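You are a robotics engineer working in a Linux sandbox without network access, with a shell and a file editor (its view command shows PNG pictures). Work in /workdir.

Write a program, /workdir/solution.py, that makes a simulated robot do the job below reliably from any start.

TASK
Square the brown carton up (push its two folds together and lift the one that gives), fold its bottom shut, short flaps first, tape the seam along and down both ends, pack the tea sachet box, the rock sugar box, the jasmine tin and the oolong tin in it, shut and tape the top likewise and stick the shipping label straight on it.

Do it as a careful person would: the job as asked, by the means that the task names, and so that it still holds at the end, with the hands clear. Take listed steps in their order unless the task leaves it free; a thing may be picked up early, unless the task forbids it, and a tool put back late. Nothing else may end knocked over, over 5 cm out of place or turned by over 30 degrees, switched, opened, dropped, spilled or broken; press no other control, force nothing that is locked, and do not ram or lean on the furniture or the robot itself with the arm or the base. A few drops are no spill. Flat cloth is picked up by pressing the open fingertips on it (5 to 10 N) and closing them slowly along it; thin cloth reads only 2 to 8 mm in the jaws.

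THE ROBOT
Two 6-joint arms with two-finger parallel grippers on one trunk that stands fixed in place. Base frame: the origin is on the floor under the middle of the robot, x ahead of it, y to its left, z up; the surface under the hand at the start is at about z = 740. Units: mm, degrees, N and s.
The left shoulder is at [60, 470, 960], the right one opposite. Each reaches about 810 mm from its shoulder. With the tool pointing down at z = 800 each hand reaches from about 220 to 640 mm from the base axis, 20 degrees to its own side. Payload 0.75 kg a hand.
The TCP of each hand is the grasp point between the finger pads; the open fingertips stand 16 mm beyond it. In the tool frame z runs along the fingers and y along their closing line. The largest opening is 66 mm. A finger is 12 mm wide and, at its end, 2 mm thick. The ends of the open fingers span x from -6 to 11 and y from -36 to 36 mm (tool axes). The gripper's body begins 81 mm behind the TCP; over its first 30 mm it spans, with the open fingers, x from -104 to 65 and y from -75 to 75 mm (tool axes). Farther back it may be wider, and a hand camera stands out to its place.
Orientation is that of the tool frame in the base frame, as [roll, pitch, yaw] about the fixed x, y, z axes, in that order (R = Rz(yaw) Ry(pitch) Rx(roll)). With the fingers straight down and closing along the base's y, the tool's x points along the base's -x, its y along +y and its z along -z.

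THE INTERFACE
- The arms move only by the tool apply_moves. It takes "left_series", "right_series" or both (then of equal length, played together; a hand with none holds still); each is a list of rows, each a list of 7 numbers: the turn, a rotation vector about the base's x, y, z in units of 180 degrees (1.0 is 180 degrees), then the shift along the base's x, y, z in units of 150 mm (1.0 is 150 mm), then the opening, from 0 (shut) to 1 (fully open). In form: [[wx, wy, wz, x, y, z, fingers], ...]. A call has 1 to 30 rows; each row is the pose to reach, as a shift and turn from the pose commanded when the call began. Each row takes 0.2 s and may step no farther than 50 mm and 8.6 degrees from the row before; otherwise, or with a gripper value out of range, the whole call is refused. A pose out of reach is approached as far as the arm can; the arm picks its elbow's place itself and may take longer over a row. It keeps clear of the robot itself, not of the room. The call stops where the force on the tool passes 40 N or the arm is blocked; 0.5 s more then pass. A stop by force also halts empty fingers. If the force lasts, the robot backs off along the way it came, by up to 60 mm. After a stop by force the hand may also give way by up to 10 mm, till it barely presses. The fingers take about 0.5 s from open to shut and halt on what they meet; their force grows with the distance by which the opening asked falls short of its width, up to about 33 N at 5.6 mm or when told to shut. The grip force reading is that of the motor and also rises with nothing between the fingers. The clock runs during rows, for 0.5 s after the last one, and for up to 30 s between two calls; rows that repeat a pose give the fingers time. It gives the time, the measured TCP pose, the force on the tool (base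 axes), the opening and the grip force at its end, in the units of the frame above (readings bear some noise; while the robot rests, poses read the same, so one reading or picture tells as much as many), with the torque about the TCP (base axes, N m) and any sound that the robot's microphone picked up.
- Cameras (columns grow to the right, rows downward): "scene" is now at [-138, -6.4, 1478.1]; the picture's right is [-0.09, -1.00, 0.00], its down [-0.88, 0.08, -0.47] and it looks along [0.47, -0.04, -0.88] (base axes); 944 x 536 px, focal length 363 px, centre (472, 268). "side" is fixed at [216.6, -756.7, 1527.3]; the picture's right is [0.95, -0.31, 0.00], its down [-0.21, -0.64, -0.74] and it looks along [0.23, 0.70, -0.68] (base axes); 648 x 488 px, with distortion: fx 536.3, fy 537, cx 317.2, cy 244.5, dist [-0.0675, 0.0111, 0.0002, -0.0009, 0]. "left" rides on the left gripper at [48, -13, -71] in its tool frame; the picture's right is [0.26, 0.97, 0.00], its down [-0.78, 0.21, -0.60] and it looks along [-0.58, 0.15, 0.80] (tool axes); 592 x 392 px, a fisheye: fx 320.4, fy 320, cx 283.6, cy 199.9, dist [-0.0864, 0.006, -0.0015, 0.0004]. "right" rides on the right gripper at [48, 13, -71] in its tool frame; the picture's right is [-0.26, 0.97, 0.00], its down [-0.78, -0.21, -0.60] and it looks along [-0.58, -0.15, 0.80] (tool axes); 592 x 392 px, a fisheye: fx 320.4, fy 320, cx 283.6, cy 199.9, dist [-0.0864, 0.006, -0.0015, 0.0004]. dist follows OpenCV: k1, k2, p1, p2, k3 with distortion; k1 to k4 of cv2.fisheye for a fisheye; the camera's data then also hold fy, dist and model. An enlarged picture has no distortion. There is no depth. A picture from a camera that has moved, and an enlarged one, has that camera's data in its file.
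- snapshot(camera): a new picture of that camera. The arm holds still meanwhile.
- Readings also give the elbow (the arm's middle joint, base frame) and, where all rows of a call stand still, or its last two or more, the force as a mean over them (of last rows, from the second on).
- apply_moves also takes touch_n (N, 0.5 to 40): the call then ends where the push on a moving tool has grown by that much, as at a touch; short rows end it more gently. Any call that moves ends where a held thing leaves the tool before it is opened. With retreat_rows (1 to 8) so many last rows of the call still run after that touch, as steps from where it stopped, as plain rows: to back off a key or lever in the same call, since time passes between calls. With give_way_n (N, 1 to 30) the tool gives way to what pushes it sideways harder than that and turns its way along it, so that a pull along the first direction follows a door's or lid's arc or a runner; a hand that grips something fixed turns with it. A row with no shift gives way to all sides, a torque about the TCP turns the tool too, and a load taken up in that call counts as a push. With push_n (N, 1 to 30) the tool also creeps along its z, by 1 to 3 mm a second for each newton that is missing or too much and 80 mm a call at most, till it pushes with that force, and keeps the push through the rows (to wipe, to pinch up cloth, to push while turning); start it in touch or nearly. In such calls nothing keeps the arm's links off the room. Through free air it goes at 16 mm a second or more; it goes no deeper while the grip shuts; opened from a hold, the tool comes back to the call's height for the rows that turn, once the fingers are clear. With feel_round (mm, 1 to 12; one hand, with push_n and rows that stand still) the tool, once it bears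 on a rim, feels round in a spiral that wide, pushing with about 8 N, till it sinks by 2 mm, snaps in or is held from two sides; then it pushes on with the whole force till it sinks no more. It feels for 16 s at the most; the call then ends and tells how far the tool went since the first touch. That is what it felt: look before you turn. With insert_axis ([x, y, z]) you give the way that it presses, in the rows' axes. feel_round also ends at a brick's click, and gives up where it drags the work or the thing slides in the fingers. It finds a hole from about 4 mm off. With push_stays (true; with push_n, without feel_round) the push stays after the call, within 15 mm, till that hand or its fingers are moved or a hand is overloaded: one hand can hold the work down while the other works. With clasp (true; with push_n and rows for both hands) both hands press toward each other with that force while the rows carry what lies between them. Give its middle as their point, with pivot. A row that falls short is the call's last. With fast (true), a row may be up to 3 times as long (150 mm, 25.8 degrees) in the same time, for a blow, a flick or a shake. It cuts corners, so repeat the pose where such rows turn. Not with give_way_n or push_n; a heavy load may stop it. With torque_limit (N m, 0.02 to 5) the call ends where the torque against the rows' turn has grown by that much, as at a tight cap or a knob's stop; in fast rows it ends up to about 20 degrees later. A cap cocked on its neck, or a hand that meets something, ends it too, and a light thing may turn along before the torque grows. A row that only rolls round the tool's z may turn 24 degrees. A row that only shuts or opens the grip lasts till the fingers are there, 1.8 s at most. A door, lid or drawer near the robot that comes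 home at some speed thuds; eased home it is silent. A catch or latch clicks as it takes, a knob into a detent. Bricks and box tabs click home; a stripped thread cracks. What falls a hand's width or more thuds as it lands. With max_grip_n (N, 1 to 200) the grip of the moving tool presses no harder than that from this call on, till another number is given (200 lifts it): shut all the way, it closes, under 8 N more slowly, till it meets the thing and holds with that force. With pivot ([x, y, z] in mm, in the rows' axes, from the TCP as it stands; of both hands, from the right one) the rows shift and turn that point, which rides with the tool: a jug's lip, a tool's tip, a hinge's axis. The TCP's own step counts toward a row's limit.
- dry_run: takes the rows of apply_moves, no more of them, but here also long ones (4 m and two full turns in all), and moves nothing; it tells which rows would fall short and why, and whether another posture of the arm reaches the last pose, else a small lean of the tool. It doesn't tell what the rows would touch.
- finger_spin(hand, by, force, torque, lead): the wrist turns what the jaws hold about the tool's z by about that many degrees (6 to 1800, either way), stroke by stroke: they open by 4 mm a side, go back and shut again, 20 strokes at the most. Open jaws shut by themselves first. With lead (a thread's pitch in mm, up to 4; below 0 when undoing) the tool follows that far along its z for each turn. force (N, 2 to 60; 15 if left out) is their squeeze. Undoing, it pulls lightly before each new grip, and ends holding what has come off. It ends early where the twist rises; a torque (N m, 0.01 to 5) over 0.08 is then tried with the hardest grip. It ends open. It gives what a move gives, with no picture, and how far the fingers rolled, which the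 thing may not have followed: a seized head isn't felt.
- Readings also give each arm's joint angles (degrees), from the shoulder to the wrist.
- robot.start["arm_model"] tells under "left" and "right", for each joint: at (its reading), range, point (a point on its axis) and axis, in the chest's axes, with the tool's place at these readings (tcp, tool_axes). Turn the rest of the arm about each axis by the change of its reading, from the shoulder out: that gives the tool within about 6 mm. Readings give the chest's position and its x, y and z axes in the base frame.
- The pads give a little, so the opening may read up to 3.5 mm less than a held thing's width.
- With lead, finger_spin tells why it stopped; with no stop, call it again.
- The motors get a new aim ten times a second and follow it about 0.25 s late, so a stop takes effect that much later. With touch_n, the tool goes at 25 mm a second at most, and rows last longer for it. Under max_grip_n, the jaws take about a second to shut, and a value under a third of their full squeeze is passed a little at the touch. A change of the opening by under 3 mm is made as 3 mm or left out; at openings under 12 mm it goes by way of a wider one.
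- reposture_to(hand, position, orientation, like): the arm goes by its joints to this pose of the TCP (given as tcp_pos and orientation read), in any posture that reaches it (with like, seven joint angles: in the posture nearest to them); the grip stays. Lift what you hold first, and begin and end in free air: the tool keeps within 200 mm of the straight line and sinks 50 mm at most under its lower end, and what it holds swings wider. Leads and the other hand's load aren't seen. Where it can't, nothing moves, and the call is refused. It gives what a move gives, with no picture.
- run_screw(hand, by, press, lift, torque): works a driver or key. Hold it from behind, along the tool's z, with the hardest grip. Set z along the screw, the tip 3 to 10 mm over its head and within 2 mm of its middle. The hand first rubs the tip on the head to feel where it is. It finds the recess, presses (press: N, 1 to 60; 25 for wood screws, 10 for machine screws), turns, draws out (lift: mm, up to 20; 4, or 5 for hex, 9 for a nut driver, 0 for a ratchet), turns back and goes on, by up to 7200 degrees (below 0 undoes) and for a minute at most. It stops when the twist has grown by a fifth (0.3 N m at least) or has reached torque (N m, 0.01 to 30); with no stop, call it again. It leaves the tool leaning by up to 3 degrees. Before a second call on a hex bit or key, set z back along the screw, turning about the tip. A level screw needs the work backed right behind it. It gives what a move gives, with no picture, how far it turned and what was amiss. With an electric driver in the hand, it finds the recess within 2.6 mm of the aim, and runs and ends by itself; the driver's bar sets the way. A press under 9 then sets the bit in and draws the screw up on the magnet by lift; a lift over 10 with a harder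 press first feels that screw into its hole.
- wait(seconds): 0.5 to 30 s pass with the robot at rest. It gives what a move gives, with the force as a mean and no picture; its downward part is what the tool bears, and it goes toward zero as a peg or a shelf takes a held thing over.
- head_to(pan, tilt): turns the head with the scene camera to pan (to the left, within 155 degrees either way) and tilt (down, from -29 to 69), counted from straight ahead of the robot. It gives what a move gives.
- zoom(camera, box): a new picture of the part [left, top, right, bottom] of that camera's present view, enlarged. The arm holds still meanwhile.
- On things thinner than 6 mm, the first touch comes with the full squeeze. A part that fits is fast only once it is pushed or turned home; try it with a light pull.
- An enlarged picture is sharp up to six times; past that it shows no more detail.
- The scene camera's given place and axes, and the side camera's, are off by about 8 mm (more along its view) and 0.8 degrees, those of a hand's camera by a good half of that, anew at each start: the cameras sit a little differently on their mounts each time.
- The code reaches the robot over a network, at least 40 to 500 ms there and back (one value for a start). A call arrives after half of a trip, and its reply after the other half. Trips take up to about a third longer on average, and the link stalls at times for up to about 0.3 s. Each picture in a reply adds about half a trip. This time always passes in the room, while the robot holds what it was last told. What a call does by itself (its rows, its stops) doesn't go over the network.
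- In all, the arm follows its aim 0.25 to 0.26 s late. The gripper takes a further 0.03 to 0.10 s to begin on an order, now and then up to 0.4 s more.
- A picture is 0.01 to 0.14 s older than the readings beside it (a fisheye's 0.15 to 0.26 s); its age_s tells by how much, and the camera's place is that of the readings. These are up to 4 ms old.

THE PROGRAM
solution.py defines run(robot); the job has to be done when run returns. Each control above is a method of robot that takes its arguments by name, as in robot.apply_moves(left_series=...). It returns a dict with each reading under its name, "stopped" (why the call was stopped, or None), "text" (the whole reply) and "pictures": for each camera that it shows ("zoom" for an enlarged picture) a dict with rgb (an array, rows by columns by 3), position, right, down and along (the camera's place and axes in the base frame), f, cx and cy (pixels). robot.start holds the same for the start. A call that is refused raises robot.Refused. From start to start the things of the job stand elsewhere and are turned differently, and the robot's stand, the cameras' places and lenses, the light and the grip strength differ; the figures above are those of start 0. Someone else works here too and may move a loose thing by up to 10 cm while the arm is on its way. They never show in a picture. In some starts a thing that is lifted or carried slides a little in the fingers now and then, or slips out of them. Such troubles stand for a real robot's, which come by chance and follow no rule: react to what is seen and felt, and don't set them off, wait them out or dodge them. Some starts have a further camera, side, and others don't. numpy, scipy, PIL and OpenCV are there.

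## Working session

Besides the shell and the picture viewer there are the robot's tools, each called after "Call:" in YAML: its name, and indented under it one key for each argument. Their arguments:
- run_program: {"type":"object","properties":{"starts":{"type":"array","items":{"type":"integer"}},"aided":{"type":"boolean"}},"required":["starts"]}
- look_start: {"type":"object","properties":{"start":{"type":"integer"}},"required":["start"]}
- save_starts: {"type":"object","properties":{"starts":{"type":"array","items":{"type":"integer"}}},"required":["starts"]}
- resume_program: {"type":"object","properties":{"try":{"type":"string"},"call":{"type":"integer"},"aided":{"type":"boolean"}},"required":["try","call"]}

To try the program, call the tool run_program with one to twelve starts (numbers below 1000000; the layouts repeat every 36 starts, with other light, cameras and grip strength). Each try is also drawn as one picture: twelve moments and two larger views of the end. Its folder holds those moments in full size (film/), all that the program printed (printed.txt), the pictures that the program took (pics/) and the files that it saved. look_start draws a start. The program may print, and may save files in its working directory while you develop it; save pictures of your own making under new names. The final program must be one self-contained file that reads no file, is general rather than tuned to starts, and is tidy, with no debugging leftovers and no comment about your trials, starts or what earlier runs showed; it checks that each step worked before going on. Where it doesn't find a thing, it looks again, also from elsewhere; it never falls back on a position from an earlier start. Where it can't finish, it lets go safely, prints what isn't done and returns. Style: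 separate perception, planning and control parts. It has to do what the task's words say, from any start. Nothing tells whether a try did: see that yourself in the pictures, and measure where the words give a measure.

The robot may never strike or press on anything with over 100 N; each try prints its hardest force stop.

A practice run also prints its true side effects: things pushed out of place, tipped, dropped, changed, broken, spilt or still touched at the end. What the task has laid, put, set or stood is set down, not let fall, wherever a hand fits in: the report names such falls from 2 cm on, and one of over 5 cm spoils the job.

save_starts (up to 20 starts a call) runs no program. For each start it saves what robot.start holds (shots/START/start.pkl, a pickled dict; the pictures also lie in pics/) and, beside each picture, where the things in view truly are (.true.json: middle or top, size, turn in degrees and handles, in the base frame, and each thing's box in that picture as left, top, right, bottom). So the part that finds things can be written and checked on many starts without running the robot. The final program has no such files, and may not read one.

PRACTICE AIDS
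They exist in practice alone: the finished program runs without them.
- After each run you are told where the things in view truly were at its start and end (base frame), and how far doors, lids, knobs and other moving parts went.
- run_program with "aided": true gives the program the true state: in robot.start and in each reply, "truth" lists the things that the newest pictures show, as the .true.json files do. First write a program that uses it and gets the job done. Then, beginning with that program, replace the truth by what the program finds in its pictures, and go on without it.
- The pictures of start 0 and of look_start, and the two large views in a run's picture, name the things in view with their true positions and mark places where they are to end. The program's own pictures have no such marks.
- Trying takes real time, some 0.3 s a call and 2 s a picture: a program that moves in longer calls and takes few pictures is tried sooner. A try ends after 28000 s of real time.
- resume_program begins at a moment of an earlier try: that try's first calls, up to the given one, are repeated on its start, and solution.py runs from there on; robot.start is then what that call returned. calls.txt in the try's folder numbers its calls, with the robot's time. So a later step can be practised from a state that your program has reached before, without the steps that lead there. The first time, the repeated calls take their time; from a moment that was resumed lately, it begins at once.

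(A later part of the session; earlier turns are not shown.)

```bash
cd /workdir && cat src/i_job.py
```

```text
# ======================================================================================
# The job: its steps
# ======================================================================================

WORK_PLACES = (345, 365, 325, 385), (-20, 0, -40, 20, -60, 45), (142, 135, 150)
FLIP_PLACES = (340, 320, 360, 300), (-20, 0, 20, 45), (90,)


class Job(Crew):
    """Each step first looks at how things stand, so that it can be tried again; it raises Trouble if it fails."""

    def __init__(self, robot):
        super().__init__(robot)
        self.held = {}  # for each hand that carries something, its name and how it lies in the tool
        self.packed = []

    def steps(self):
        return [('look the table over', self.survey), ('clear the goods out of the way', self.clear_table),
                ('square the carton up', self.square_up), ('stand it bottom up', self.stand_up),
                ('fold its bottom shut', self.shut_bottom), ('tape the bottom', self.tape),
                ('lay the tape gun down', self.lay_gun_down), ('turn the carton upright', self.turn_over),
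                ('open its top wide', self.splay), ('pack the goods', self.pack), ('shut the top', self.shut_top),
                ('tape the top', self.tape), ('put the tape gun back', self.lay_gun_down),
                ('stick the label on', self.label), ('take the hands away', self.park)]

    def persist(self, step, tries=4):
        for left in reversed(range(tries)):
            try:
                return step()
            except Trouble:
                self.withdraw()
                if not left:
                    raise

    def withdraw(self):
        """Frees the hands after a mishap; only the tape gun stays in its hand."""
        for hand in HANDS:
            name = self.held.get(hand, [None])[0] if self.motion[hand].opening > 10 else None
            if name in GOODS:
                self.motion.feel(hand, -Z, 250, step=6)
            if name != GUN:
                self.held.pop(hand, None)
                self.loads.pop(hand, None)
                self.back_off(hand)

    def take(self, hand, name, held, balls):
        self.held[hand], self.loads[hand] = (name, held), balls

    def release(self, hand, opening):
        self.motion.grip(hand, opening, max_grip_n=200)
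        self.held.pop(hand, None)
        self.loads.pop(hand, None)

    def check_width(self, hand, width, what, within=6):
        if abs(self.motion[hand].opening - width) > within:
            raise Trouble(f'the {hand} hand does not hold the {what}')

    def check_arrival(self, *hands, within=10):
        if any(np.linalg.norm(self.motion[hand].miss()) > within for hand in hands):
            raise Trouble('a hand was held back')

    # ---- The goods

    def unpacked(self):
        return [name for name in GOODS if name not in self.packed]

    def pick_up(self, hand, name, held):
        grasp = holding(self.world[name], held, FULL_OPENING)
        self.motion.go(hand, raised(grasp, 45))
        self.motion.settle(hand)
        self.motion.go(hand, grasp, step=10, free=False)
        self.check_arrival(hand)
        self.motion.grip(hand, 0, max_grip_n=12)
        self.check_width(hand, width_in(held), name)
        self.take(hand, name, held, cover([held]))
        self.motion.shift(hand, Z * 62, step=15)

    def put_down(self, hand, goal):
        name, held = self.held[hand]
        self.motion.go(hand, raised(goal, 48))
        self.motion.go(hand, goal, step=8, free=False)
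        self.check_width(hand, width_in(held), name)
        self.world[name] = Pose(self.motion[hand].p, goal.R).place(held)
        self.release(hand, min(width_in(held) + 9, FULL_OPENING))
        self.motion.shift(hand, Z * 52, step=15)

    def stow(self, name):
        hand, held, target = self.approach(name, partial(removals, self.world, name),
                                           lambda option: [carrying(option[0], self.world[name], *option[1:])])
        self.pick_up(hand, name, held)
        end = raised(holding(target, held), 2)
        self.motion.go(hand, raised(end, 60), step=18)
        self.put_down(hand, end)
        self.world[name] = target

    def clear_table(self):
        """Brings the goods that are still to be packed to where they are handy but not in the way."""
        for _ in range(10):
            for name in self.take_stock(GUN, FEEDER, *self.unpacked()):
                self.locate(name)
            self.packed += [name for name in self.unpacked() if self.world.in_box(self.world[name].p)]
            astray = [name for name in self.unpacked() if not is_stowed(self.world[name], 12)]
            if not astray:
                return
            astray.sort(key=lambda name: -self.world[name].p[1])
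            self.stow(next((name for name in astray if next(removals(self.world, name), None)), astray[0]))
        raise Trouble('the goods are still in the way')

    # ---- Erecting the carton

    def square_up(self):
        self.clear_table()
        if is_flat(self.inspect(loose=20)):
            self.drag_into_place()
        if self.world[CARTON].opened < 78:
            self.approach(CARTON, lambda: [None], lambda _: each_hand(beside_folds(self.world[CARTON], 14, 60)))
            tube = self.world[CARTON]
            self.raise_fold(tube, *(self.push_folds(tube) if is_flat(tube) else self.meet_folds(tube)))
            if self.inspect(tube._replace(opened=85), loose=20).opened < 78:
                raise Trouble('the carton sprang back')

    def drag_into_place(self):
        place = choose(places(self.world[CARTON], (375, 395, 360), (0, -20, 20, 45, 70), (0, -10, 10, -20)),
                       squaring_ways, self.world.blocks(), 0.7)
        for _ in range(6):
            if stands_at(self.world[CARTON], place, 12):
                return
            option = self.approach(CARTON, lambda: itertools.product((13, 8, 5), (0, 25, -25, 50, -50)),
                                   lambda option: drag_ways(*drag(self.world[CARTON], place, *option)))
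            stations, spread = drag(self.world[CARTON], place, *option)
            self.motion.together(dragging(stations[0], spread, 15))
            self.motion.together(dragging(stations[0], spread), *[dragging(tube, spread, 0, 8) for tube in stations],
                                 step=10, turn=3, free=False)
            self.motion.together(dragging(stations[-1], spread), dragging(stations[-1], spread, 60), step=15)
            self.inspect(stations[-1], loose=0.1)
        raise Trouble('the flat carton does not come along')

    def push_folds(self, tube):
        """Pushes the folds together till the right one can be lifted. Returns the foot and the hinge for raising it."""
        motion, left = self.motion, tube.left
        motion.together(beside_folds(tube, 14, 15))
        table = {}
        for hand in HANDS:
            motion.feel(hand, -Z, 25)
            table[hand] = motion[hand].at(TOE)[2]
        tips = tube.folds()

        def pushing(force, gap=0, up=0):
            return {hand: at_fold(hand, tube, tips[hand] + left * OUTWARD[hand] * gap + Z * up,
                                  -left * OUTWARD[hand] * force - Z * 4 * (hand == LEFT and not up)) for hand in HANDS}

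        for height in (6.5, 7.5, 5.5, 6.5, 8.5, 4.5):
            tips = {hand: at_height(tips[hand], table[hand] + height * (hand == RIGHT)) for hand in HANDS}
            motion.together(pushing(0, 10, 12))
            motion.together(pushing(0, 10), step=4, free=False)
            motion.together(pushing(0, -6), step=4, free=False)
            tips = {hand: tip + left * (left @ (motion[hand].at(TOE) - tip)) for hand, tip in tips.items()}
            for force in (10, 20, 28):
                motion.together(pushing(force), free=False)
            hinge = tips[RIGHT] + left * 150
            motion.go(RIGHT, on_arc(tube, hinge, 16, left * 26), step=6, free=False)
            if (motion[LEFT].at(TOE) - motion[RIGHT].at(TOE)) @ left > 335:
                return motion[LEFT].at(TOE), hinge
            motion.go(RIGHT, on_arc(tube, hinge, 16), step=8, free=False)
            motion.together(pushing(0, 12, 20))
        raise Trouble('the folds do not give')

    def meet_folds(self, tube):
        self.motion.together(beside_folds(tube, 14, 10))
        self.motion.together(beside_folds(tube, 2, 6), step=6, free=False)
        return tube.at(112, 6), tube.at(-112, 8)

    def raise_fold(self, tube, foot, hinge):
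        """Raises the right fold, and bends the walls on so far that they spring back to square."""
        motion, left = self.motion, tube.left
        motion.together(*[raising_fold(tube, foot, hinge, angle) for angle in (24, 32, 45, 58, 70, 80) if angle > tube.opened],
                        step=8, free=False)
        motion.go(RIGHT, on_arc(tube, hinge, 90, left * 2 - Z * 11), step=8, free=False)
        motion.go(LEFT, motion.shifted(LEFT, left * 50 + Z * 5, force=NO_FORCE), step=6)
        motion.shift(LEFT, Z * 150 + left * 20)
        motion.go(RIGHT, *[on_arc(tube, hinge, angle, (left * cos(angle) - Z * sin(angle)) * 7 - Z * 4)
                           for angle in (105, 120, 135, 147)], step=8, free=False)
        motion.go(RIGHT, *[on_arc(tube, hinge, angle, up=(147 - angle) * 0.15) for angle in (130, 115, 100, 85)], step=8, free=False)
        motion.shift(RIGHT, Z * 60)

    def stand_up(self):
        if isinstance(self.inspect(), Box):
            return
        self.square_up()
        ends = places(Box(0, 0, 90, 0, 0, 0, 0, ON_FLAPS), (290, 310, 275), (0, -20, 20, 40), (90,))
        box = self.approach(CARTON, lambda: ends, lambda box: standing_ways(self.world[CARTON], box))
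        motion, tube = self.motion, self.world[CARTON]
        poses = standing_up(tube, box)
        try:
            motion.together(pinching_ends(poses[0], 50, 68, 8))
            motion.together(pinching_ends(poses[0], 50), step=12, free=False)
            motion.together(*[pinching_ends(poses[0], opening) for opening in (12, 0, 0)], free=False)
            for hand in HANDS:
                self.check_width(hand, BOARD, 'flap', 3)
            motion.together(*[pinching_ends(pose, 0) for pose in poses[1:]], step=16, turn=4.5, free=False)
            motion.together(*[pinching_ends(poses[-1], opening) for opening in (15, 40, 40)], free=False)
            motion.together(pinching_ends(poses[-1], 40, up=48), step=14)
        except Trouble:
            self.withdraw()
        if not isinstance(self.inspect(box, tube), Box):
            raise Trouble('the carton does not stand')

    # ---- Moving the standing carton

    def bring_box(self, ways_at, spots):
        """Brings the carton to where the ways that are to follow have room, unless they have it already."""
        blocks = self.world.blocks(CARTON, *self.packed)
        place = choose(places(self.world[CARTON], *spots), ways_at, blocks, 0.85)
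        room = min(rate(way, blocks)[0] for way in ways_at(place))
        for _ in range(3):
            box = self.world[CARTON]
            if stands_at(box, place, 45) and all(rate(way, blocks)[0] > 0.6 * room for way in ways_at(box)):
                return box
            (self.slide_box if min(box.far, box.near) > 30 else self.lead_box)(place)
            self.inspect(box._replace(x=place.x, y=place.y, yaw=place.yaw))
        raise Trouble('the carton does not come along')

    def lead_box(self, place):
        """Leads the open carton by a long flap."""
        def way(option):
            hand, grip = option
            stations = shifts(self.world[CARTON], place)
            return Way(hand, [grip(stations[0], 40, 75), *[grip(box, 40) for box in stations], grip(stations[-1], 30, 65)])

        grips = [(RIGHT, steadying)] if self.world[CARTON].near < -25 else [
            (hand, partial(pinching_flap, hand, OUTWARD[hand] * sign)) for sign in (1, -1) for hand in (RIGHT, LEFT)]
        hand, goals, *_ = way(self.approach(CARTON, lambda: grips, lambda option: [way(option)], *self.packed))
        self.pinch(hand, *goals[:2])
        self.motion.go(hand, *[raised(goal, 3)._replace(opening=0) for goal in goals[1:-1]], goals[-2]._replace(opening=0),
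                       step=12, turn=4, free=False)
        self.motion.grip(hand, 30)
        self.motion.go(hand, goals[-1], step=12)

    def pinch(self, hand, before, at):
        self.motion.go(hand, before)
        self.motion.go(hand, at, step=12, free=False)
        self.check_arrival(hand)
        self.motion.go(hand, *[at._replace(opening=opening) for opening in (12, 0, 0)], free=False, max_grip_n=200)
        self.check_width(hand, BOARD, 'flap', 3)

    def slide_box(self, place):
        """Slides the shut carton between both hands."""
        self.approach(CARTON, lambda: [None], lambda _: each_hand(
            clasping(self.world[CARTON], 14, up=75), *map(clasping, shifts(self.world[CARTON], place)), clasping(place, 35, up=80)),
            *self.packed)
        motion, stations = self.motion, shifts(self.world[CARTON], place)
        motion.together(clasping(stations[0], 14, up=45))
        motion.together(clasping(stations[0], 14), step=14, free=False)
        self.check_arrival(*HANDS)
        motion.together(clasping(stations[0]), clasping(stations[0], 0, 5), step=5, free=False)
        motion.together(*[clasping(box, 0, 5, 4) for box in stations], clasping(place, 0, 5), step=14, turn=4, free=False)
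        motion.together(clasping(place), clasping(place, 25), clasping(place, 35, up=80), step=10)

    def turn_over(self):
        self.clear_table()
        if self.inspect().rim == UPRIGHT:
            return
        spots = (340, 320, 300, 280), (-20, 0, 20, 45, 70), (90,)
        end = choose(places(self.world[CARTON], *spots), lambda end: flipping_ways(end._replace(x=340, y=0), end),
                     self.world.blocks(CARTON), 0.85)
        self.bring_box(lambda box: flipping_ways(box, end), FLIP_PLACES)
        self.approach(CARTON, lambda: [None], lambda _: flipping_ways(self.world[CARTON], end))
        motion, start = self.motion, self.world[CARTON]
        try:
            motion.together(flipping(start, 90, 25, up=20), flipping(start, 90, 20))
            motion.settle(*HANDS)
            motion.together(flipping(start, 90), flipping(start, 90, 0, 8), step=5, free=False)
            motion.together(*turning_over(start, end, 8), flipping(end, -90, 0, 8), step=14, turn=5, free=False)
            motion.together(flipping(end, -90), flipping(end, -90, 25), step=6)
            motion.together(flipping(end, -90, 60, up=150))
        except Trouble:
            self.withdraw()
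        if self.inspect(end.folded(0, 0, 0, 0)._replace(rim=UPRIGHT), start).rim != UPRIGHT:
            raise Trouble('the carton was not turned over')

    # ---- The flaps

    def fold_short_flaps(self, rest):
        self.approach(CARTON, lambda: [None], lambda _: short_flap_ways(self.world[CARTON]), *self.packed)
        motion, box = self.motion, self.world[CARTON]
        motion.together(*[at_short_flap(box, *station) for station in SHORT_START])
        deep = SHORT_OVERBEND * 2 if box.rim == ON_FLAPS else ()
        motion.together(*[at_short_flap(box, *station) for station in (*SHORT_FOLD, *deep)], step=8, free=False)
        motion.together(at_short_flap(box, 40, 40), at_short_flap(box, 25, 120), step=14)
        box = self.inspect(box._replace(left=rest, right=rest), loose=(20, 20, 5, 5))
        if min(box.left, box.right) < rest - 25:
            raise Trouble('a short flap is not folded in')

    def shut_bottom(self):
        self.inspect(loose=15)
        self.bring_box(lambda box: taping_ways(box) + short_flap_ways(box) + long_flap_ways(box), WORK_PLACES)
        self.fold_short_flaps(88)
        self.approach(CARTON, lambda: [None], lambda _: long_flap_ways(self.world[CARTON]))
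        motion, box = self.motion, self.world[CARTON]
        motion.together(at_long_flaps(box, 0, 25))
        for angle in (15, 30, 45, 60, 75, 90, 100):
            motion.together(at_long_flaps(box, angle), step=8, free=False)
            self.check_arrival(*HANDS, within=18)
        motion.together(*[at_long_flaps(box, *station) for station in LEAVING_FLAP], step=10)
        self.check_long_flaps(box, 53)

    def check_long_flaps(self, box, rest):
        box = self.inspect(box.folded(88, 88, rest, rest), loose=(1, 1, 20, 20))
        if min(box.far, box.near) < 33:
            raise Trouble('a long flap is not folded in')

    def splay(self):
        """Bends the long flaps outward, so that a hand fits between them."""
        self.inspect(loose=15)
        self.bring_box(splaying_ways, ((335, 350, 320), (10, -10, 30), (140, 132, 148)))
        self.approach(CARTON, lambda: [None], lambda _: splaying_ways(self.world[CARTON]))
        box = self.world[CARTON]
        ways = {way.hand: way.goals for way in splaying_ways(box)}
        self.motion.move({hand: goals[:2] for hand, goals in ways.items()}, step=12)
        self.motion.move({hand: goals[2:] for hand, goals in ways.items()}, step=9)
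        box = self.inspect(box._replace(far=-48, near=-48), loose=(5, 5, 20, 20))
        if max(box.far, box.near) > -35:
            raise Trouble('a long flap is not bent out')

    def pack(self):
        self.inspect()
        self.clear_table()
        self.bring_box(packing_ways, ((335, 350, 320), (35, 20, 50), (140, 132, 148)))
        self.approach(CARTON, lambda: [None], lambda _: packing_ways(self.world[CARTON])[:1], *self.packed)
        self.pinch(RIGHT, steadying(self.world[CARTON], 50, 76), steadying(self.world[CARTON], 50))
        self.loads[RIGHT] = NO_BALLS
        self.locate(CARTON, loose=3)
        for name in self.unpacked():
            self.put_in(name, BERTHS[name])
        self.release(RIGHT, 40)
        self.motion.go(RIGHT, backed(self.motion[RIGHT].goal, 70), step=14)

    def put_in(self, name, berth):
        motion, box = self.motion, self.world[CARTON]
        held = self.approach(name, lambda: grasps(self.world[name], [berth.lean]),
                             lambda held: [picking(LEFT, self.world[name], held)._replace(bend=1)])
        self.pick_up(LEFT, name, held)
        goals = setting_in(box, held, berth)
        self.begin([Way(LEFT, goals, bend=1)], CARTON, *GOODS)
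        motion.go(LEFT, goals[1], step=18)
        motion.settle(LEFT)
        self.put_down(LEFT, goals[-1])
        self.packed.append(name)
        if berth.shoved:
            motion.go(LEFT, *shoving(box, berth.shoved), step=9, free=False)
            self.world[name] = self.world[name]._replace(p=at_height(box.at(np.sign(berth.shoved) * 82), self.world[name].p[2]))
        motion.go(LEFT, goals[1]._replace(opening=None), goals[0]._replace(opening=None), step=18)

    def shut_top(self):
        """The short flaps spring up, so the right hand's rail holds them down till the far long flap is over them."""
        self.inspect(loose=15)
        self.bring_box(lambda box: taping_ways(box) + short_flap_ways(box) + shutting_ways(box), WORK_PLACES)
        self.fold_short_flaps(58)
        self.approach(CARTON, lambda: [None], lambda _: shutting_ways(self.world[CARTON]), *self.packed)
        motion, box = self.motion, self.world[CARTON]
        motion.go(LEFT, far_flap(box, box.far, 32))
        motion.go(RIGHT, railing(box, 110))
        motion.settle(RIGHT)
        motion.go(RIGHT, railing(box, 50), railing(box, 25, 3), railing(box, 4, 7), step=8, free=False)
        motion.go(LEFT, *[far_flap(box, angle) for angle in np.linspace(box.far, 50, 5)], step=10, free=False)
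        self.check_arrival(LEFT, within=18)
        motion.go(RIGHT, railing(box, 15, back=5), railing(box, 50, back=35), railing(box, 70, back=110), step=10)
        motion.go(LEFT, far_flap(box, 70), far_flap(box, 90, force=10), step=10, free=False)
        self.check_arrival(LEFT, within=18)
        motion.go(RIGHT, raised(near_flap(box, box.near, 60), 90), near_flap(box, box.near, 35))
        motion.go(RIGHT, *[near_flap(box, angle) for angle in np.linspace(box.near, 70, 6)], near_flap(box, 90, force=10),
                  step=10, free=False)
        self.check_arrival(RIGHT, within=18)
        motion.together(*[{LEFT: far_flap(box, *station), RIGHT: near_flap(box, *station)} for station in LEAVING_FLAP], step=10)
        self.check_long_flaps(box, 47)

    # ---- The tape

    def take_gun(self):
        options = list(itertools.product((10, 16, 6), (-45, -25, -65)))
        option = self.approach(GUN, lambda: options, lambda option: [fetching(self.world[GUN], *option)])
        motion, goals = self.motion, fetching(self.world[GUN], *option).goals
        for goal in goals[1:3]:
            motion.go(RIGHT, goal, step=12)
            motion.settle(RIGHT)
        self.check_arrival(RIGHT)
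        motion.go(RIGHT, *[goals[2]._replace(opening=opening) for opening in (25, 0, 0)], free=False, max_grip_n=200)
        self.check_width(RIGHT, 22, GUN, 4)
        self.take(RIGHT, GUN, GUN_HELD, gun_balls(GUN_HELD))
        motion.go(RIGHT, *goals[3:], step=15, free=False)

    def gauge_gun(self):
        """Looks how the gun lies in the hand, as it can slide and turn there."""
        arm, held = self.motion[RIGHT], self.held[RIGHT][1]
        self.check_width(RIGHT, 22, GUN, 5)
        tool = Pose(arm.p, arm.R)
        pictures = self.sight.pictures(tool.at(*held.p), 190, [RIGHT])
        held = find_gun_in_hand(pictures, tool, held, self.world.blocks(GUN)) or held
        self.take(RIGHT, GUN, held, gun_balls(held))
        return held

    def roll(self, box, stations, steer=True):
        """Runs the gun's roller through these stations; steer makes up for what it misses each by."""
        for station in stations:
            goal = rolling(box, self.held[RIGHT][1], *station)
            self.motion.go(RIGHT, goal, step=6, turn=3.5, free=False)
            if steer:
                self.motion[RIGHT].learn_across(unit(goal.force) if goal.force.any() else NO_FORCE)

    def tape(self):
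        motion = self.motion
        self.inspect(loose=(1, 1, 15, 15))
        if RIGHT not in self.held:
            self.bring_box(taping_ways, WORK_PLACES)
            self.take_gun()
        held = self.gauge_gun()
        self.approach(CARTON, lambda: [None], lambda _: taping_ways(self.world[CARTON], held), GUN, *self.packed)
        box = self.world[CARTON]
        motion.go(LEFT, astride(box, 75))
        motion.settle(LEFT)
        self.loads[LEFT] = NO_BALLS
        motion.go(LEFT, *[astride(box, *station) for station in ((45,), (32, 64, 5), (15, 56, 12), (0, 52, 12))], step=8, free=False)
        self.check_arrival(LEFT, within=12)
        self.world[CARTON] = box.folded(90, 90, 90, 90)
        box = self.locate(CARTON)
        self.run_tape(box)
        motion.go(LEFT, motion.shifted(LEFT, Z * 70, force=NO_FORCE), step=10)
        del self.loads[LEFT]
        self.begin([Way(RIGHT, [rolling(box, self.held[RIGHT][1], -250, 110, 100)], bend=-1)], GUN)
        box = self.inspect(loose=(1, 1, 15, 15))
        if min(box.far, box.near) < 80:
            raise Trouble('the tape does not hold the flaps')

    def run_tape(self, box):
        """Up one end, along the seam and down the other end, where the tape is cut."""
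        motion = self.motion
        motion.go(RIGHT, *[rolling(box, self.held[RIGHT][1], *station) for station in BEFORE_END[:2]])
        motion.settle(RIGHT)
        self.gauge_gun()
        motion.sounds.clear()
        self.roll(box, (BEFORE_END[2], *UP_END, *OVER_EDGE))
        self.gauge_gun()
        self.roll(box, FIRST_HALF)
        motion.go(LEFT, motion.shifted(LEFT, Z * 45, force=NO_FORCE), step=10)
        motion.go(LEFT, motion.shifted(LEFT, box.across * 110 + Z * 10), beside_tape(box, 40))
        motion.go(LEFT, beside_tape(box, 2), beside_tape(box, 0, 12), step=8, free=False)
        self.roll(box, (*SECOND_HALF, *OFF_EDGE, down_end(box)[0]))
        self.roll(box, down_end(box)[1:], steer=False)
        for cut in CUTS:
            self.roll(box, [cut], steer=False)
            if 'snap' in motion.sounds:
                break
        self.roll(box, AFTER_END[:1], steer=False)
        motion.go(RIGHT, *[rolling(box, self.held[RIGHT][1], *station) for station in (AFTER_END[1], (100, 120, 70))])

    def lay_gun_down(self):
        if RIGHT not in self.held:
            return
        motion, place, held = self.motion, self.world[GUN], self.gauge_gun()

        def way(option):
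            turn, lean, spin = option
            goals = raising(place._replace(R=rot(Z, turn) @ place.R), held, lean, spin, 0)[::-1]
            return Way(RIGHT, goals + [raised(goals[-1], 75)._replace(opening=50)], gun_balls(held), -1)

        options = itertools.product((0, 8, -8), (16, 10), (-45, -25, -65))
        goals = way(option := choose(options, lambda option: [way(option)], self.world.blocks(GUN))).goals
        self.begin([way(option)], GUN)
        motion.settle(RIGHT)
        motion.go(RIGHT, *goals[1:-1], step=15, free=False)
        motion.grip(RIGHT, 30)
        self.release(RIGHT, 50)
        motion.go(RIGHT, goals[-1], step=20)
        self.locate(GUN, [RIGHT])

    # ---- The label

    def label(self):
        motion, box = self.motion, self.inspect(loose=0.1)
        roll = self.approach(FEEDER, lambda: (1, -1), lambda roll: label_ways(self.world[FEEDER], box, roll), CARTON, *self.packed)
        at = partial(at_feeder, self.world[FEEDER], roll)
        motion.go(RIGHT, at(-25, 3, 30))
        motion.settle(RIGHT)
        motion.go(RIGHT, at(17, -3, 30), step=10)
        motion.settle(RIGHT)
        motion.go(RIGHT, *[at(17, -3, opening) for opening in (12, 0, 0)], free=False, max_grip_n=200)
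        motion.go(RIGHT, at(10, 15, 0), at(0, 60, 0), at(-20, 130, 0), step=8, free=False)
        self.loads[RIGHT] = vec((0, 0, 45, 40), (0, 0, 90, 40))
        self.begin(label_ways(self.world[FEEDER], box, roll)[1:], CARTON, *self.packed)
        box = self.locate(CARTON)
        motion.go(RIGHT, laying(box, roll, *LAYING[0]))
        motion.settle(RIGHT)
        motion.go(RIGHT, *[laying(box, roll, *station) for station in LAYING[1:]], step=6, free=False)
        self.begin([Way(LEFT, [dabbing(box, 40, 0, 100), dabbing(box, 40, 0, 0), dabbing(box, -50, 0, 0)])], CARTON, *self.packed)
        self.dab(box, 40, 0)
        self.dab(box, 0, 0, stay=True)
        self.release(RIGHT, 10)
        motion.go(RIGHT, laying(box, roll, -55, 8, 10), laying(box, roll, -75, 12, 10), step=5, free=False)
        motion.go(RIGHT, laying(box, roll, -130, 60, 10))
        self.park(RIGHT)
        for along, across in ((-25, 0), (-48, 22), (-48, -22), (0, -22), (45, -22), (45, 22), (0, 22)):
            self.dab(box, along, across)
        motion.shift(LEFT, Z * 80, free=False)
        self.inspect(loose=0.1)

    def dab(self, box, along, across, stay=False):
        self.motion.go(LEFT, self.motion[LEFT].goal._replace(force=NO_FORCE), raised(self.motion[LEFT].goal, 14)._replace(force=NO_FORCE),
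                       dabbing(box, along, across, 14))
        self.motion.go(LEFT, dabbing(box, along, across, 2), dabbing(box, along, across, 0, 6), step=6, free=False)


def run(robot):
    job = Job(robot)
    steps = job.steps()
    for index, (_, step) in enumerate(steps):
        try:
            job.persist(step)
        except Trouble as trouble:
            print(f'Stopped, as {trouble}. Not done: ' + '; '.join(name for name, _ in steps[index:]))
            return
    print('The carton is packed, taped and labelled.')
```

```bash
cd /workdir && cat src/g_ways.py src/h_crew.py
```

```text
# ======================================================================================
# Planning: the hands' goals for each handling
# ======================================================================================

def reaching(point, R, opening, force=NO_FORCE, part=TIP):
    """The goal that brings a part of the tool to the point."""
    return Goal(point - R @ part, R, opening, force, part)


def leaning(out, lean):
    """The axes of a hand that points down, with its camera toward out, and that leans that way."""
    return frame(-Z * cos(lean) - out * sin(lean), out)


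def raised(goal, by):
    return goal._replace(p=goal.p + Z * by)


def backed(goal, by):
    return goal._replace(p=goal.p - goal.R[:, 2] * by)


def holding(thing, held, opening=0):
    """The goal at which a thing that is held like this, in the tool's axes, has the given pose."""
    R = thing.R @ held.R.T
    return Goal(thing.p - R @ held.p, R, opening)


def in_tool(goal, thing):
    return Pose(goal.p, goal.R).inverse().place(thing)


def for_both(goal_of):
    """Turns a function that gives one hand's goal into one that gives the pair of goals."""
    return lambda *values, **named: {hand: goal_of(hand, *values, **named) for hand in HANDS}


def shifts(start, end, count=8, pivot=0):
    """The carton at the stations of a move to the end's place and heading; it turns about a point pivot to its left."""
    first, last = (vec(carton.x, carton.y, 0) + toward(carton.yaw + 90) * pivot for carton in (start, end))
    stations = []
    for share in np.linspace(0, 1, count + 1):
        yaw = start.yaw + wrap(end.yaw - start.yaw) * share
        x, y, _ = first + (last - first) * share - toward(yaw + 90) * pivot
        stations.append(start._replace(x=x, y=y, yaw=yaw))
    return stations


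def stands_at(carton, place, within):
    return max(np.hypot(carton.x - place.x, carton.y - place.y), 3 * abs(wrap(carton.yaw - place.yaw))) < within


def places(carton, xs, ys, yaws):
    """The carton at all these places and headings, the nearest to the first ones first."""
    found = sorted(itertools.product(xs, ys, yaws), key=lambda v: np.linalg.norm((vec(*v) - (xs[0], ys[0], yaws[0])) * (1, 1, 3)))
    return [carton._replace(x=x, y=y, yaw=yaw) for x, y, yaw in found]


# ---- The goods

def height_of(good):
    return np.ptp(good.corners()[:, 2])


def grasps(good, leans):
    """How one of the goods lies in the tool when it is taken from above, for each lean."""
    if good.round and abs(good.R[2, 2]) > 0.9:
        lines = [toward(angle) for angle in (0, 90, 45, 135, 22, 112, 67, 157)]
    else:
        lines = [axis for axis, half in zip(good.R.T, good.half) if abs(axis[2]) < 0.1 and half < 30]
    tip = good.p + Z * (height_of(good) / 2 - 20)
    return [in_tool(reaching(tip, leaning(np.cross(line, Z) * sign, lean), 0), good)
            for lean in leans for line in lines for sign in (1, -1)]


def width_in(held):
    return 2 * held.half[0] if held.round and abs(held.R[1, 2]) < 0.5 else 2 * np.abs(held.R[1]) @ held.half


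def picking(hand, good, held):
    grasp = holding(good, held, FULL_OPENING)
    return Way(hand, [raised(grasp, 62), grasp])


def carrying(hand, good, held, target):
    start, end = holding(good, held, FULL_OPENING), holding(target, held, FULL_OPENING)
    return Way(hand, [raised(start, 62), start, raised(start, 62), raised(end, 62), end])


def is_stowed(good, slack=0):
    """Whether one of the goods is out of the way of the work on the carton, and handy for the left hand."""
    x, y, z = good.corners().T
    return (z.max() < TABLE + 60 and z.min() < TABLE + 4 and x.min() > 215 - slack and y.min() > 195 - slack
            and not ((x < 415 - slack) & (y < 350 - slack)).any()
            and 200 - slack < np.linalg.norm(flat(good.p - shoulder(LEFT))) < 555 + slack)


def settings(world, name, xs, ys):
    """One of the goods lying flat at these places, the nearest first."""
    good = world[name]
    attitude = good.R if height_of(good) < 60 else np.eye(3)
    for x, y in sorted(itertools.product(xs, ys), key=lambda spot: np.linalg.norm(spot - good.p[:2])):
        for turn in sorted(range(-150, 181, 30), key=abs):
            yield resting(GOODS[name], attitude, x, y, turn, world.floor(vec(x, y, TABLE)))


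def has_room(world, name, target):
    corners, others = target.corners(), world.blocks(name)
    return (min(map(world.inland, corners[::2])) > 22 and stacked(others).distance(corners).min() > 30
            and target.distance(np.vstack([part.corners() for part in others])).min() > 30
            and len({world.floor(corner) for corner in corners[::2]}) == 1)


def removals(world, name):
    """The hands, grasps and places with which one of the goods can be stowed, or else handed over to the left."""
    good, blocks = world[name], world.blocks(name)
    helds = grasps(good, (6, -6, 16, -16, 26, -26, 36, -36) if height_of(good) < 60 else (45, -45))
    slots = filter(is_stowed, settings(world, name, range(260, 620, 20), range(220, 620, 20)))
    handy = settings(world, name, range(300, 440, 25), range(-20, 90, 25))
    for hand, targets in ((LEFT, slots), (RIGHT, handy)):
        usable = list(itertools.islice((held for held in helds if rate(picking(hand, good, held), blocks)[0] > 0.5), 6))
        if usable:
            for target in itertools.islice((target for target in targets if has_room(world, name, target)), 150):
                yield from ((hand, held, target) for held in usable if holding(target, held).R[2, 2] < -0.6)


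# Where each of the goods is set in (along, across), the side of the hand's camera, the hand's lean,
# and how far along it is then shoved, as the hand only fits into the middle of the carton.
Berth = namedtuple('Berth', 'along across side lean shoved')
BERTHS = {TEA: Berth(-26, 0, -1, 6, -48), SUGAR: Berth(26, 0, -1, 6, 53),
          JASMINE: Berth(-5, -31, -1, -6, 0), OOLONG: Berth(5, 31, 1, -6, 0)}


def setting_in(box, held, berth):
    R = leaning(box.across * berth.side, berth.lean)
    good = Pose(np.zeros(3), R).place(held)
    goal = Goal(at_height(box.at(berth.along, berth.across), FLOOR + height_of(good) / 2 + 2) - good.p, R, 0)
    return [goal._replace(p=box.at(28, 25, 120)), raised(goal, 115), raised(goal, 50), goal]


def shoving(box, end):
    """Closed fingers go down behind one of the goods, lean as they push it toward an end, and come out."""
    way = np.sign(end)
    stations = (-20, 60, 0), (-20, 22, 0), (0, 20, 15), (abs(end), 20, 22), (abs(end) - 12, 24, 16), (0, 62, 0), (0, 112, 0)
    return [reaching(at_height(box.at(along * way), FLOOR + up),
                     frame(box.along * way * tan(lean) + box.across * tan(8) - Z, -box.across), 6)
            for along, up, lean in stations]


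# ---- The lying carton

@for_both
def dragging(hand, tube, spread, up=0, force=0):
    """Open fingertips on the flat carton, on a line through its middle that is turned by spread."""
    out = toward(tube.yaw + 90 + spread) * OUTWARD[hand]
    return reaching(tube.at(-75, 2 * BOARD + up) + out * 100, leaning(out, 20), 56, -Z * force, HEEL)


def rim_of(tube):
    """Small balls round the flat carton."""
    sides = [(x, z) for x in np.linspace(-185, 185, 9) for z in np.linspace(-125, 125, 7) if abs(x) > 180 or abs(z) > 120]
    return vec(*[(*tube.pose().at(x, 0, z), 4) for x, z in sides])


def carried(goal, balls):
    """Balls in the axes of the tool at this goal."""
    return np.column_stack([(balls[:, :3] - goal.p) @ goal.R, balls[:, 3]])


def drag(tube, place, count, skew):
    """The first stations of the flat carton's way to the place, and the hands' spread for them."""
    stations = shifts(tube, place, 12, -75)[:count]
    return stations, skew - wrap(stations[0].yaw + stations[-1].yaw, 720) / 2


def drag_ways(stations, spread):
    left, right = each_hand(dragging(stations[0], spread, 60), *[dragging(tube, spread) for tube in stations])
    return [left, right, Way(RIGHT, right.goals[2:], carried(right.goals[1], rim_of(stations[0])))]


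def at_fold(hand, tube, point, force=NO_FORCE, lean=18, part=TOE):
    return reaching(point, leaning(tube.left * OUTWARD[hand], lean), 6.6, force, part)


def left_lean(opened):
    """The left hand leans away as the wall beside it rises."""
    return np.interp(opened, (32, 45, 58, 70), (18, 22, 34, 42))


@for_both
def beside_folds(hand, tube, gap, up):
    lean = left_lean(tube.opened) if hand == LEFT else 18
    return at_fold(hand, tube, tube.folds()[hand] + tube.left * OUTWARD[hand] * gap + Z * up, lean=lean)


def on_arc(tube, hinge, angle, force=NO_FORCE, up=0):
    """The right hand at the fold that rises round the hinge."""
    return at_fold(RIGHT, tube, hinge + 150 * (Z * sin(angle) - tube.left * cos(angle)) + Z * up, force)


def raising_fold(tube, foot, hinge, angle):
    """The left hand backs its fold at the foot while the right one pushes the other fold up."""
    push, lean = np.interp(angle, (16, 24, 32, 45, 80), (26, 20, 13, 10, 6)), left_lean(angle)
    way = unit(tube.left * (220 + 150 * cos(angle)) - Z * 150 * sin(angle))
    heel = foot + tube.left * 12 * cos(lean) - Z * 1.7
    return {LEFT: at_fold(LEFT, tube, heel, -tube.left * push * (way @ tube.left) - Z, lean, HEEL),
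            RIGHT: on_arc(tube, hinge, angle, way * push)}


def squaring_ways(tube):
    """All that the arms have to reach, once the carton lies here, till it stands."""
    hinge, opened = tube.at(-110, 10), tube._replace(opened=86)
    left, right = each_hand(beside_folds(tube, 14, 60), beside_folds(tube, 0, 4))
    return [left, right._replace(goals=right.goals + [on_arc(tube, hinge, angle) for angle in (45, 90, 120, 147)]),
            Way(RIGHT, right.goals[1:], carried(right.goals[1], rim_of(tube))),
            *standing_ways(opened, Box(290, 0, 90, 0, 0, 0, 0, ON_FLAPS))]


@for_both
def pinching_ends(hand, pose, opening, back=0, up=0):
    """The fingers round a bottom short flap of the carton that has this pose."""
    R = pose.R @ frame(Z * cos(44) - Y * sin(44), -Y)
    return Goal(pose.at(110 * OUTWARD[hand], 20, -103 - back) + Z * up, R, opening)


def standing_up(tube, box):
    """The carton's poses from lying to standing on its top flaps."""
    start, end = tube.pose(), Pose(vec(box.x, box.y, TABLE + 125), frame(-Z, box.along))
    turn = turn_of(end.R @ start.R.T)
    return [start, *[Pose(at_height(start.p + (end.p - start.p) * f, TABLE + 12 + 78 * cos(90 * f) + 125 * sin(90 * f)),
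                          turned_by(turn * f) @ start.R) for f in np.linspace(0, 1, 11)], end]


def standing_ways(tube, box):
    poses = standing_up(tube, box)
    return each_hand(pinching_ends(poses[0], 50, 68, 110), pinching_ends(poses[0], 50, 68, 8),
                     *[pinching_ends(pose, 0) for pose in poses], pinching_ends(poses[-1], 40, up=48))


# ---- The standing carton

def pinching_flap(hand, way, box, opening, back=0):
    """The fingers round an upright long flap."""
    return Goal(box.on_long_flap(hand, box.long_flap(hand), 52) + Z * back, frame(-Z, box.along * way), opening)


def steadying(box, opening, back=0):
    """The right hand round the corner of the splayed near flap."""
    crease, point = box.on_long_flap(RIGHT, 0, 0, along=-85), box.on_long_flap(RIGHT, box.near, 54, along=-85)
    return backed(Goal(point, frame(unit(crease - point) * cos(35) + box.along * sin(35), box.along), opening), back)


@for_both
def at_short_flap(hand, box, inward, up):
    """Closed fingertips inward of a short flap's crease and above it."""
    out = box.along * OUTWARD[hand]
    z = box.across * tan(25) - out * tan(8) - Z
    return reaching(box.at(0, 28, up - 6) + out * (111 - inward), frame(z, np.cross(box.along, z)), 6)


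# The stations of the fingers that fold the short flaps: from outside, and as deep as the goods or the walls allow.
SHORT_START = (-45, 120), (-35, 55)
SHORT_FOLD = (0, 55), (25, 50), (42, 30), (42, 5), (40, -16)
SHORT_OVERBEND = (36, 0), (32, -25), (24, -36), (14, -38), (36, -20), (40, 20)


def short_flap_ways(box):
    deep = SHORT_OVERBEND if box.rim == ON_FLAPS else ()
    return each_hand(*[at_short_flap(box, *station) for station in (*SHORT_START, *SHORT_FOLD, *deep, (25, 120))])


def at_long_flap(hand, box, angle, off=4, force=0, lean=38, skew=0, reach=58, along=0):
    """Closed fingertips off a long flap that is folded in by angle."""
    inward = rot(Z, skew) @ box.across * -OUTWARD[hand]
    return reaching(box.on_long_flap(hand, angle, reach, off, along), frame(inward * sin(lean) - Z * cos(lean), box.along),
                    6, -Z * force)


at_long_flaps = for_both(at_long_flap)
LEAVING_FLAP = (70, 4), (45, 8), (20, 20), (20, 60)  # angle and distance of a finger that lets a long flap spring back
RAIL = vec(17, 0, -73)


def long_flap_ways(box):
    return each_hand(at_long_flaps(box, 0, 40, reach=110), at_long_flaps(box, 0, 25), at_long_flaps(box, 45), at_long_flaps(box, 100))


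def railing(box, up, force=0, back=0):
    """The rail of the right hand lies along the seam, where it holds both short flaps down."""
    R = frame(box.across * sin(57) - Z * cos(57), -Z)
    return backed(reaching(box.at(0, -19, up - 2), R, 6, -Z * force, RAIL), back)


def far_flap(box, angle, off=4, force=0):
    return at_long_flap(LEFT, box, angle, off - 2, force, lean=50)


def near_flap(box, angle, off=4, force=0):
    return at_long_flap(RIGHT, box, angle, off - 2, force, lean=42, skew=28)


def shutting_ways(box):
    return [Way(LEFT, [raised(far_flap(box, box.far, 45), 80), far_flap(box, box.far, 32), far_flap(box, 0), far_flap(box, 90)]),
            Way(RIGHT, [railing(box, 150), railing(box, 3), railing(box, 70, back=110), raised(near_flap(box, box.near, 60), 90),
                        near_flap(box, box.near, 35), near_flap(box, 0), near_flap(box, 90)])]


@for_both
def splaying(hand, box, out, up):
    side = box.across * OUTWARD[hand]
    return reaching(box.at(15 * OUTWARD[hand], 0, up - 2) + side * out, frame(-Z, -side), FULL_OPENING, part=TOE)


def splaying_ways(box):
    return each_hand(splaying(box, 60, 115), splaying(box, 60, 55),
                     *[splaying(box, 75 + 55 * sin(angle), 55 * cos(angle)) for angle in (35, 60, 80, 100)],
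                     splaying(box, 122, 10), splaying(box, 100, 50), splaying(box, 95, 110))


def packing_ways(box):
    tin = in_tool(Goal(Z * 17, DOWN), resting(GOODS[JASMINE], np.eye(3), 0, 0, 0, -21))
    return [Way(RIGHT, [steadying(box, 50, 76), steadying(box, 0)]),
            *[Way(LEFT, setting_in(box, tin, berth)) for berth in BERTHS.values()]]


def astride(box, up, opening=FULL_OPENING, force=0):
    """The left hand with a finger on each long flap."""
    return reaching(box.at(75, 0, up), leaning(box.along, 15), opening, -Z * force)


@for_both
def clasping(hand, box, gap=0, force=0, up=0):
    """Hands that point down and hold the shut carton between its ends."""
    out = box.along * OUTWARD[hand]
    return reaching(box.at(0, 0, up - 25) + out * (113.5 + gap), leaning(out, 3), 60, -out * force, TOE)


@for_both
def flipping(hand, box, angle, gap=0, force=0, up=0):
    """Level hands, rolled by angle, that hold the carton between its ends."""
    out = box.along * OUTWARD[hand]
    return reaching(at_height(box.at(), TABLE + 90 + up) + out * (113.5 + gap), frame(-out, rot(box.along, angle) @ Z),
                    60, -out * force)


def turning_over(start, end, force):
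    return [flipping(box, angle, 0, force, 15 + 75 * min(1, 2 * cos(angle)))
            for box, angle in zip(shifts(start, end, 18), np.linspace(90, -90, 19))]


def flipping_ways(start, end):
    return each_hand(flipping(start, 90, 60, up=150), flipping(start, 90, 25), *turning_over(start, end, 0),
                     flipping(end, -90, 25), flipping(end, -90, 60, up=150))


# ---- The tape gun

GUN_GRASP = Pose(vec(-54, -17.8, -4), frame(-Z, X))  # the tool in the gun's axes
GUN_HELD = GUN_GRASP.inverse()


def at_handle(gun, lean, opening):
    return Goal(gun.at(*GUN_GRASP.p), rot(gun.R[:, 0], lean) @ gun.R @ GUN_GRASP.R, opening)


def raising(gun, held, lean, spin, drag):
    """Goals that raise the gun from lying to hanging, while its nose bears it and is dragged back."""
    ahead = gun.R[:, 0]
    start, bearing = rot(ahead, lean) @ gun.R, rot(Z, spin) @ ahead
    turn = turn_of(frame(np.cross(bearing, Z), bearing * cos(80) - Z * sin(80)) @ start.T)
    goals = []
    for share in np.linspace(0, 1, 11):
        R = turned_by(turn * share) @ start
        tilt = np.degrees(np.arccos(R[2, 2]))
        nose = gun.at(*GUN_NOSE) - ahead * drag * share + Z * (12 * sin(tilt) + 2 * max(0, tilt - 66))
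        goals.append(holding(Pose(nose - R @ GUN_NOSE, R), held))
    return goals + [raised(goals[-1], 60)]


def fetching(gun, lean, spin):
    grasp = at_handle(gun, lean, 50)
    return Way(RIGHT, [raised(backed(grasp, 50), 60), backed(grasp, 50), grasp, *raising(gun, GUN_HELD, lean, spin, 100)[1:]],
               bend=-1)


def gun_balls(held):
    return cover(placed(held, GUN_PARTS))


def rolling(box, held, along, up, angle, push=0, press=0):
    """The gun's roller in the seam's plane; angle is that of its handle over the way that it runs."""
    R = frame(-box.across, -box.along * cos(angle) - Z * sin(angle)) @ held.R.T
    return reaching(box.at(along, 0, up), R, 0, box.along * push - Z * press, held.at(*GUN_ROLLER))


# The stations of the tape's run, as rolling takes them.
AT_END = 125.5
BEFORE_END = (-170, 80, 110), (-150, -55, 140), (-135, -60, 140)
UP_END = (-127, -60, 140), *[(-AT_END, up, 140, 4) for up in (-60, -50, -40, -20, -3)]
OVER_EDGE = (-125, 10, 130), (-120, 19, 110), (-106, 18, 90)
FIRST_HALF = (-106, 12, 90, 0, 7), *[(along, 12, 90, 0, 8) for along in (-90, -65, -40)]
SECOND_HALF = *[(along, 12, 70, 0, 8) for along in (-15, 15, 50, 80)], (100, 12, 65, 0, 8)
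OFF_EDGE = (116, 14, 50), (128, 10, 35), (129, 0, 18)
CUTS = [(AT_END, -55, angle, -5) for angle in (50, 56, 62)]
AFTER_END = (150, -45, 50), (170, 60, 65)


def down_end(box):
    """On a low carton, the handle has to rise as the roller goes down, to clear the robot's stand."""
    return [(AT_END, up, np.interp(box.rim + up, (790, 825, 865), (33, 20, 10)), -6) for up in (-3, -20, -40, -55)]


def beside_tape(box, up, force=0):
    """The left hand holds the carton down by its far flap."""
    return at_long_flap(LEFT, box, 90, up + 2, force, reach=22, along=-10)


def taping_ways(box, held=GUN_HELD):
    stations = *BEFORE_END, *UP_END[-1:], *OVER_EDGE, *SECOND_HALF, *OFF_EDGE, *down_end(box), CUTS[1], *AFTER_END
    return [Way(RIGHT, [rolling(box, held, *station) for station in stations], gun_balls(held), -1),
            Way(LEFT, [astride(box, 110), astride(box, 0), astride(box, 45), beside_tape(box, 50), beside_tape(box, 0)])]


# ---- The label

LABEL_ACROSS = -36  # the label's place beside the seam
LAYING = (-21, 75), (-21, 56), (-27, 42), (-33, 28), (-38, 14), (-40, 6)  # the fingertips, along and up


def at_label(point, ahead, roll, opening):
    return reaching(point, frame(ahead * cos(28) - Z * sin(28), np.cross(Z, ahead) * roll), opening)


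def at_feeder(feeder, roll, inward, up, opening):
    """The fingertips inward of the label's free end and above it."""
    return at_label(feeder.at(inward - LABEL_HALF[0], 0, LABEL_HEIGHT + up), feeder.R[:, 0], roll, opening)


def laying(box, roll, along, up, opening=0):
    return at_label(box.at(along, LABEL_ACROSS, up), box.along, roll, opening)


def label_ways(feeder, box, roll):
    return [Way(RIGHT, [at_feeder(feeder, roll, *station, 30) for station in ((-40, 60), (-25, 3), (17, -3), (0, 60), (-20, 130))]),
            Way(RIGHT, [laying(box, roll, *station) for station in ((-21, 130), *LAYING, (-75, 12), (-130, 60))])]


def dabbing(box, along, across, up, force=0):
    return reaching(box.at(along, LABEL_ACROSS + across, up), frame(-box.along * sin(20) - Z * cos(20), box.across),
                    14, -Z * force)


# ======================================================================================
# The job: finding things and getting to them
# ======================================================================================

SURVEY = vec((10, -25, 130, 0, 35, -15), (65, -20, 130, -15, 30, -5), (30, -5, 115, -30, 30, -100),
             (60, 5, 80, -55, 75, -110), (70, 10, 125, -80, 50, 120), (55, 22, 105, -90, 45, 125),
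             (45, 0, 105, 30, 25, 125), (20, -15, 120, 85, 35, 125))
TABLE_PARTS = (vec(450, 300, 760), 230), (vec(480, -430, 760), 230), (vec(370, -40, 760), 220)
UNSEEN = {'table things': block((150, -700, 700), (800, 700, 830)), LEAFLET: block((520, -400, 700), (900, 400, 1010))}


class Crew:
    """The arms and the cameras, with what is known of the things on the table."""

    def __init__(self, robot):
        self.motion = Motion(robot)
        self.sight = Sight(self.motion)
        self.world = World(UNSEEN)
        self.loads = {}  # for each hand that is at work, the balls of what it carries

    def free_hands(self):
        return [hand for hand in HANDS if hand not in self.loads]

    def space(self, hand):
        other = self.motion[OTHER[hand]]
        return Space(hand, [TABLE_TOP, *self.world.blocks()],
                     arm_balls(other.hand, other.q, other.opening, self.loads.get(other.hand, NO_BALLS)),
                     self.loads.get(hand, NO_BALLS))

    def travel(self, hand, q):
        arm = self.motion[hand]
        if np.abs(arm.plan_q - q).max() > 0.5:
            self.motion.follow(hand, self.space(hand).route(arm.plan_q, q, arm.goal.opening), 0.6 if hand in self.loads else 1)

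    def park(self, *hands):
        for hand in hands or self.free_hands():
            self.travel(hand, PARKED)

    def begin(self, ways, *without):
        """Brings each hand to the start of its first way, in a posture from which it can follow that."""
        firsts = {way.hand: way for way in ways[::-1]}
        for hand, way in sorted(firsts.items()):
            q = rate(way, self.world.blocks(*without))[1]
            if q is None:
                raise Unreachable(f'there is no room for the {hand} arm')
            self.travel(hand, q)
            self.motion.go(hand, way.goals[0])
        return list(firsts)

    def calibrate(self):
        """Looks at the table from many sides, and learns from that how the joints and cameras truly sit."""
        calibration = self.sight.calibration
        self.motion.call('head_to', pan=0, tilt=52)
        self.park()
        calibration.add(self.sight.shot())
        for part in ((vec(680, 0, 850), 200), *TABLE_PARTS):
            calibration.add(self.sight.enlarged(*part))
        for postures in (SURVEY, SURVEY + vec(-6, -5, 4, 10, 6, 20)):
            for hand in HANDS:
                for q in postures:
                    self.travel(hand, q)
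                    calibration.add(self.sight.shot(hand))
                self.park(hand)
            if calibration.solve() < 2:
                break
        else:
            raise Trouble('the cameras could not be calibrated')
        for hand in HANDS:
            self.motion[hand].calibrate(calibration.offsets(hand))
        self.sight.balance()

    def survey(self):
        self.calibrate()
        self.world.table = find_table(self.sight.picture(self.sight.overview))
        self.world[LEAFLET] = find_leaflet(self.sight.calibration.cloud()) or UNSEEN[LEAFLET]
        unseen = self.world.pop('table things')
        missed = self.take_stock(GUN, FEEDER, CARTON, *GOODS)
        self.world['table things'] = unseen
        for name in missed:
            self.locate(name)
        del self.world['table things']

    def wide_pictures(self):
        return [self.sight.picture(self.sight.enlarged(*part)) for part in TABLE_PARTS]

    def take_stock(self, *names):
        """Looks where these things are now. Returns the names of those that weren't seen."""
        self.park()
        pictures = self.wide_pictures()
        return [name for name in names if not self.note(name, pictures)]

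    def note(self, name, pictures, loose=0.1):
        found = self.world.seek(name, pictures, loose)
        if found is not None:
            self.world[name] = found
        return found is not None

    def close_pictures(self, name, hands=()):
        corners = self.world.corners(name)
        return self.sight.pictures(corners.mean(axis=0), np.ptp(corners, axis=0).max() / 2 + 60, hands)

    def looks_for(self, name, hands):
        """Pictures of where a thing was, then of the whole table, then from the hands at other places."""
        if name in self.world:
            yield self.close_pictures(name, hands)
        self.park()
        wide = self.wide_pictures()
        yield wide
        for hand in self.free_hands():
            for q in SURVEY[::2]:
                if self.space(hand).clearance(q, FULL_OPENING) > MARGIN:
                    self.travel(hand, q)
                    yield [self.sight.picture(self.sight.shot(hand)), *wide]
            self.park(hand)

    def locate(self, name, hands=(), loose=0.1):
        if not any(self.note(name, pictures, loose) for pictures in self.looks_for(name, hands)):
            raise Trouble(f'the {name} is not to be found')
        return self.world[name]

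    def inspect(self, *guesses, loose=5):
        """Takes the free hands away and looks at the carton, which may be in the state of any of the guesses."""
        self.world[CARTON] = guesses[0] if guesses else self.world[CARTON]
        self.park()
        if len(guesses) > 1:
            pictures = self.close_pictures(CARTON)
            found = [World({**self.world, CARTON: guess}, self.world.table).seek(CARTON, pictures, loose)
                     for guess in guesses]
            self.world[CARTON] = max(filter(None, found), default=guesses[0],
                                     key=lambda carton: merit(agreement(carton.blocks(), pictures)))
        return self.locate(CARTON, loose=loose)

    def approach(self, name, options, ways_for, *without):
        """Brings the hands to the start of the best option's ways, and makes sure that the thing is still there."""
        for _ in range(3):
            option = choose(options(), ways_for, self.world.blocks(name, *without))
            hands = self.begin(ways_for(option), name, *without)
            before = self.world.corners(name)
            self.locate(name, hands)
            if np.abs(self.world.corners(name) - before).max() < 20 and all(
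                    np.linalg.norm(self.motion[way.hand].goal.p - way.goals[0].p) < 40 for way in ways_for(option)[:len(hands)]):
                return option
        raise Trouble(f'the {name} does not stay in its place')

    def back_off(self, hand):
        """Opens a hand a little and takes it away from what it touches, by the freest of a few short ways."""
        arm = self.motion[hand]
        arm.stay()
        self.motion.grip(hand, min(arm.opening + 14, FULL_OPENING), max_grip_n=200)
        space = self.space(hand)
        ends = [arm.goal._replace(p=arm.goal.p + unit(way) * reach)
                for reach in (90, 45) for way in (-arm.R[:, 2], Z - arm.R[:, 2], Z)]
        ends = [(goal, arm.plan(self.motion.cut({hand: [goal]}, 28, 5)[hand])[-1][1])
                for goal in ends if self.motion.reaches({hand: [goal]})]
        if ends:
            self.motion.go(hand, max(ends, key=lambda end: min(space.clearance(end[1], arm.opening), MARGIN))[0], step=12)
```

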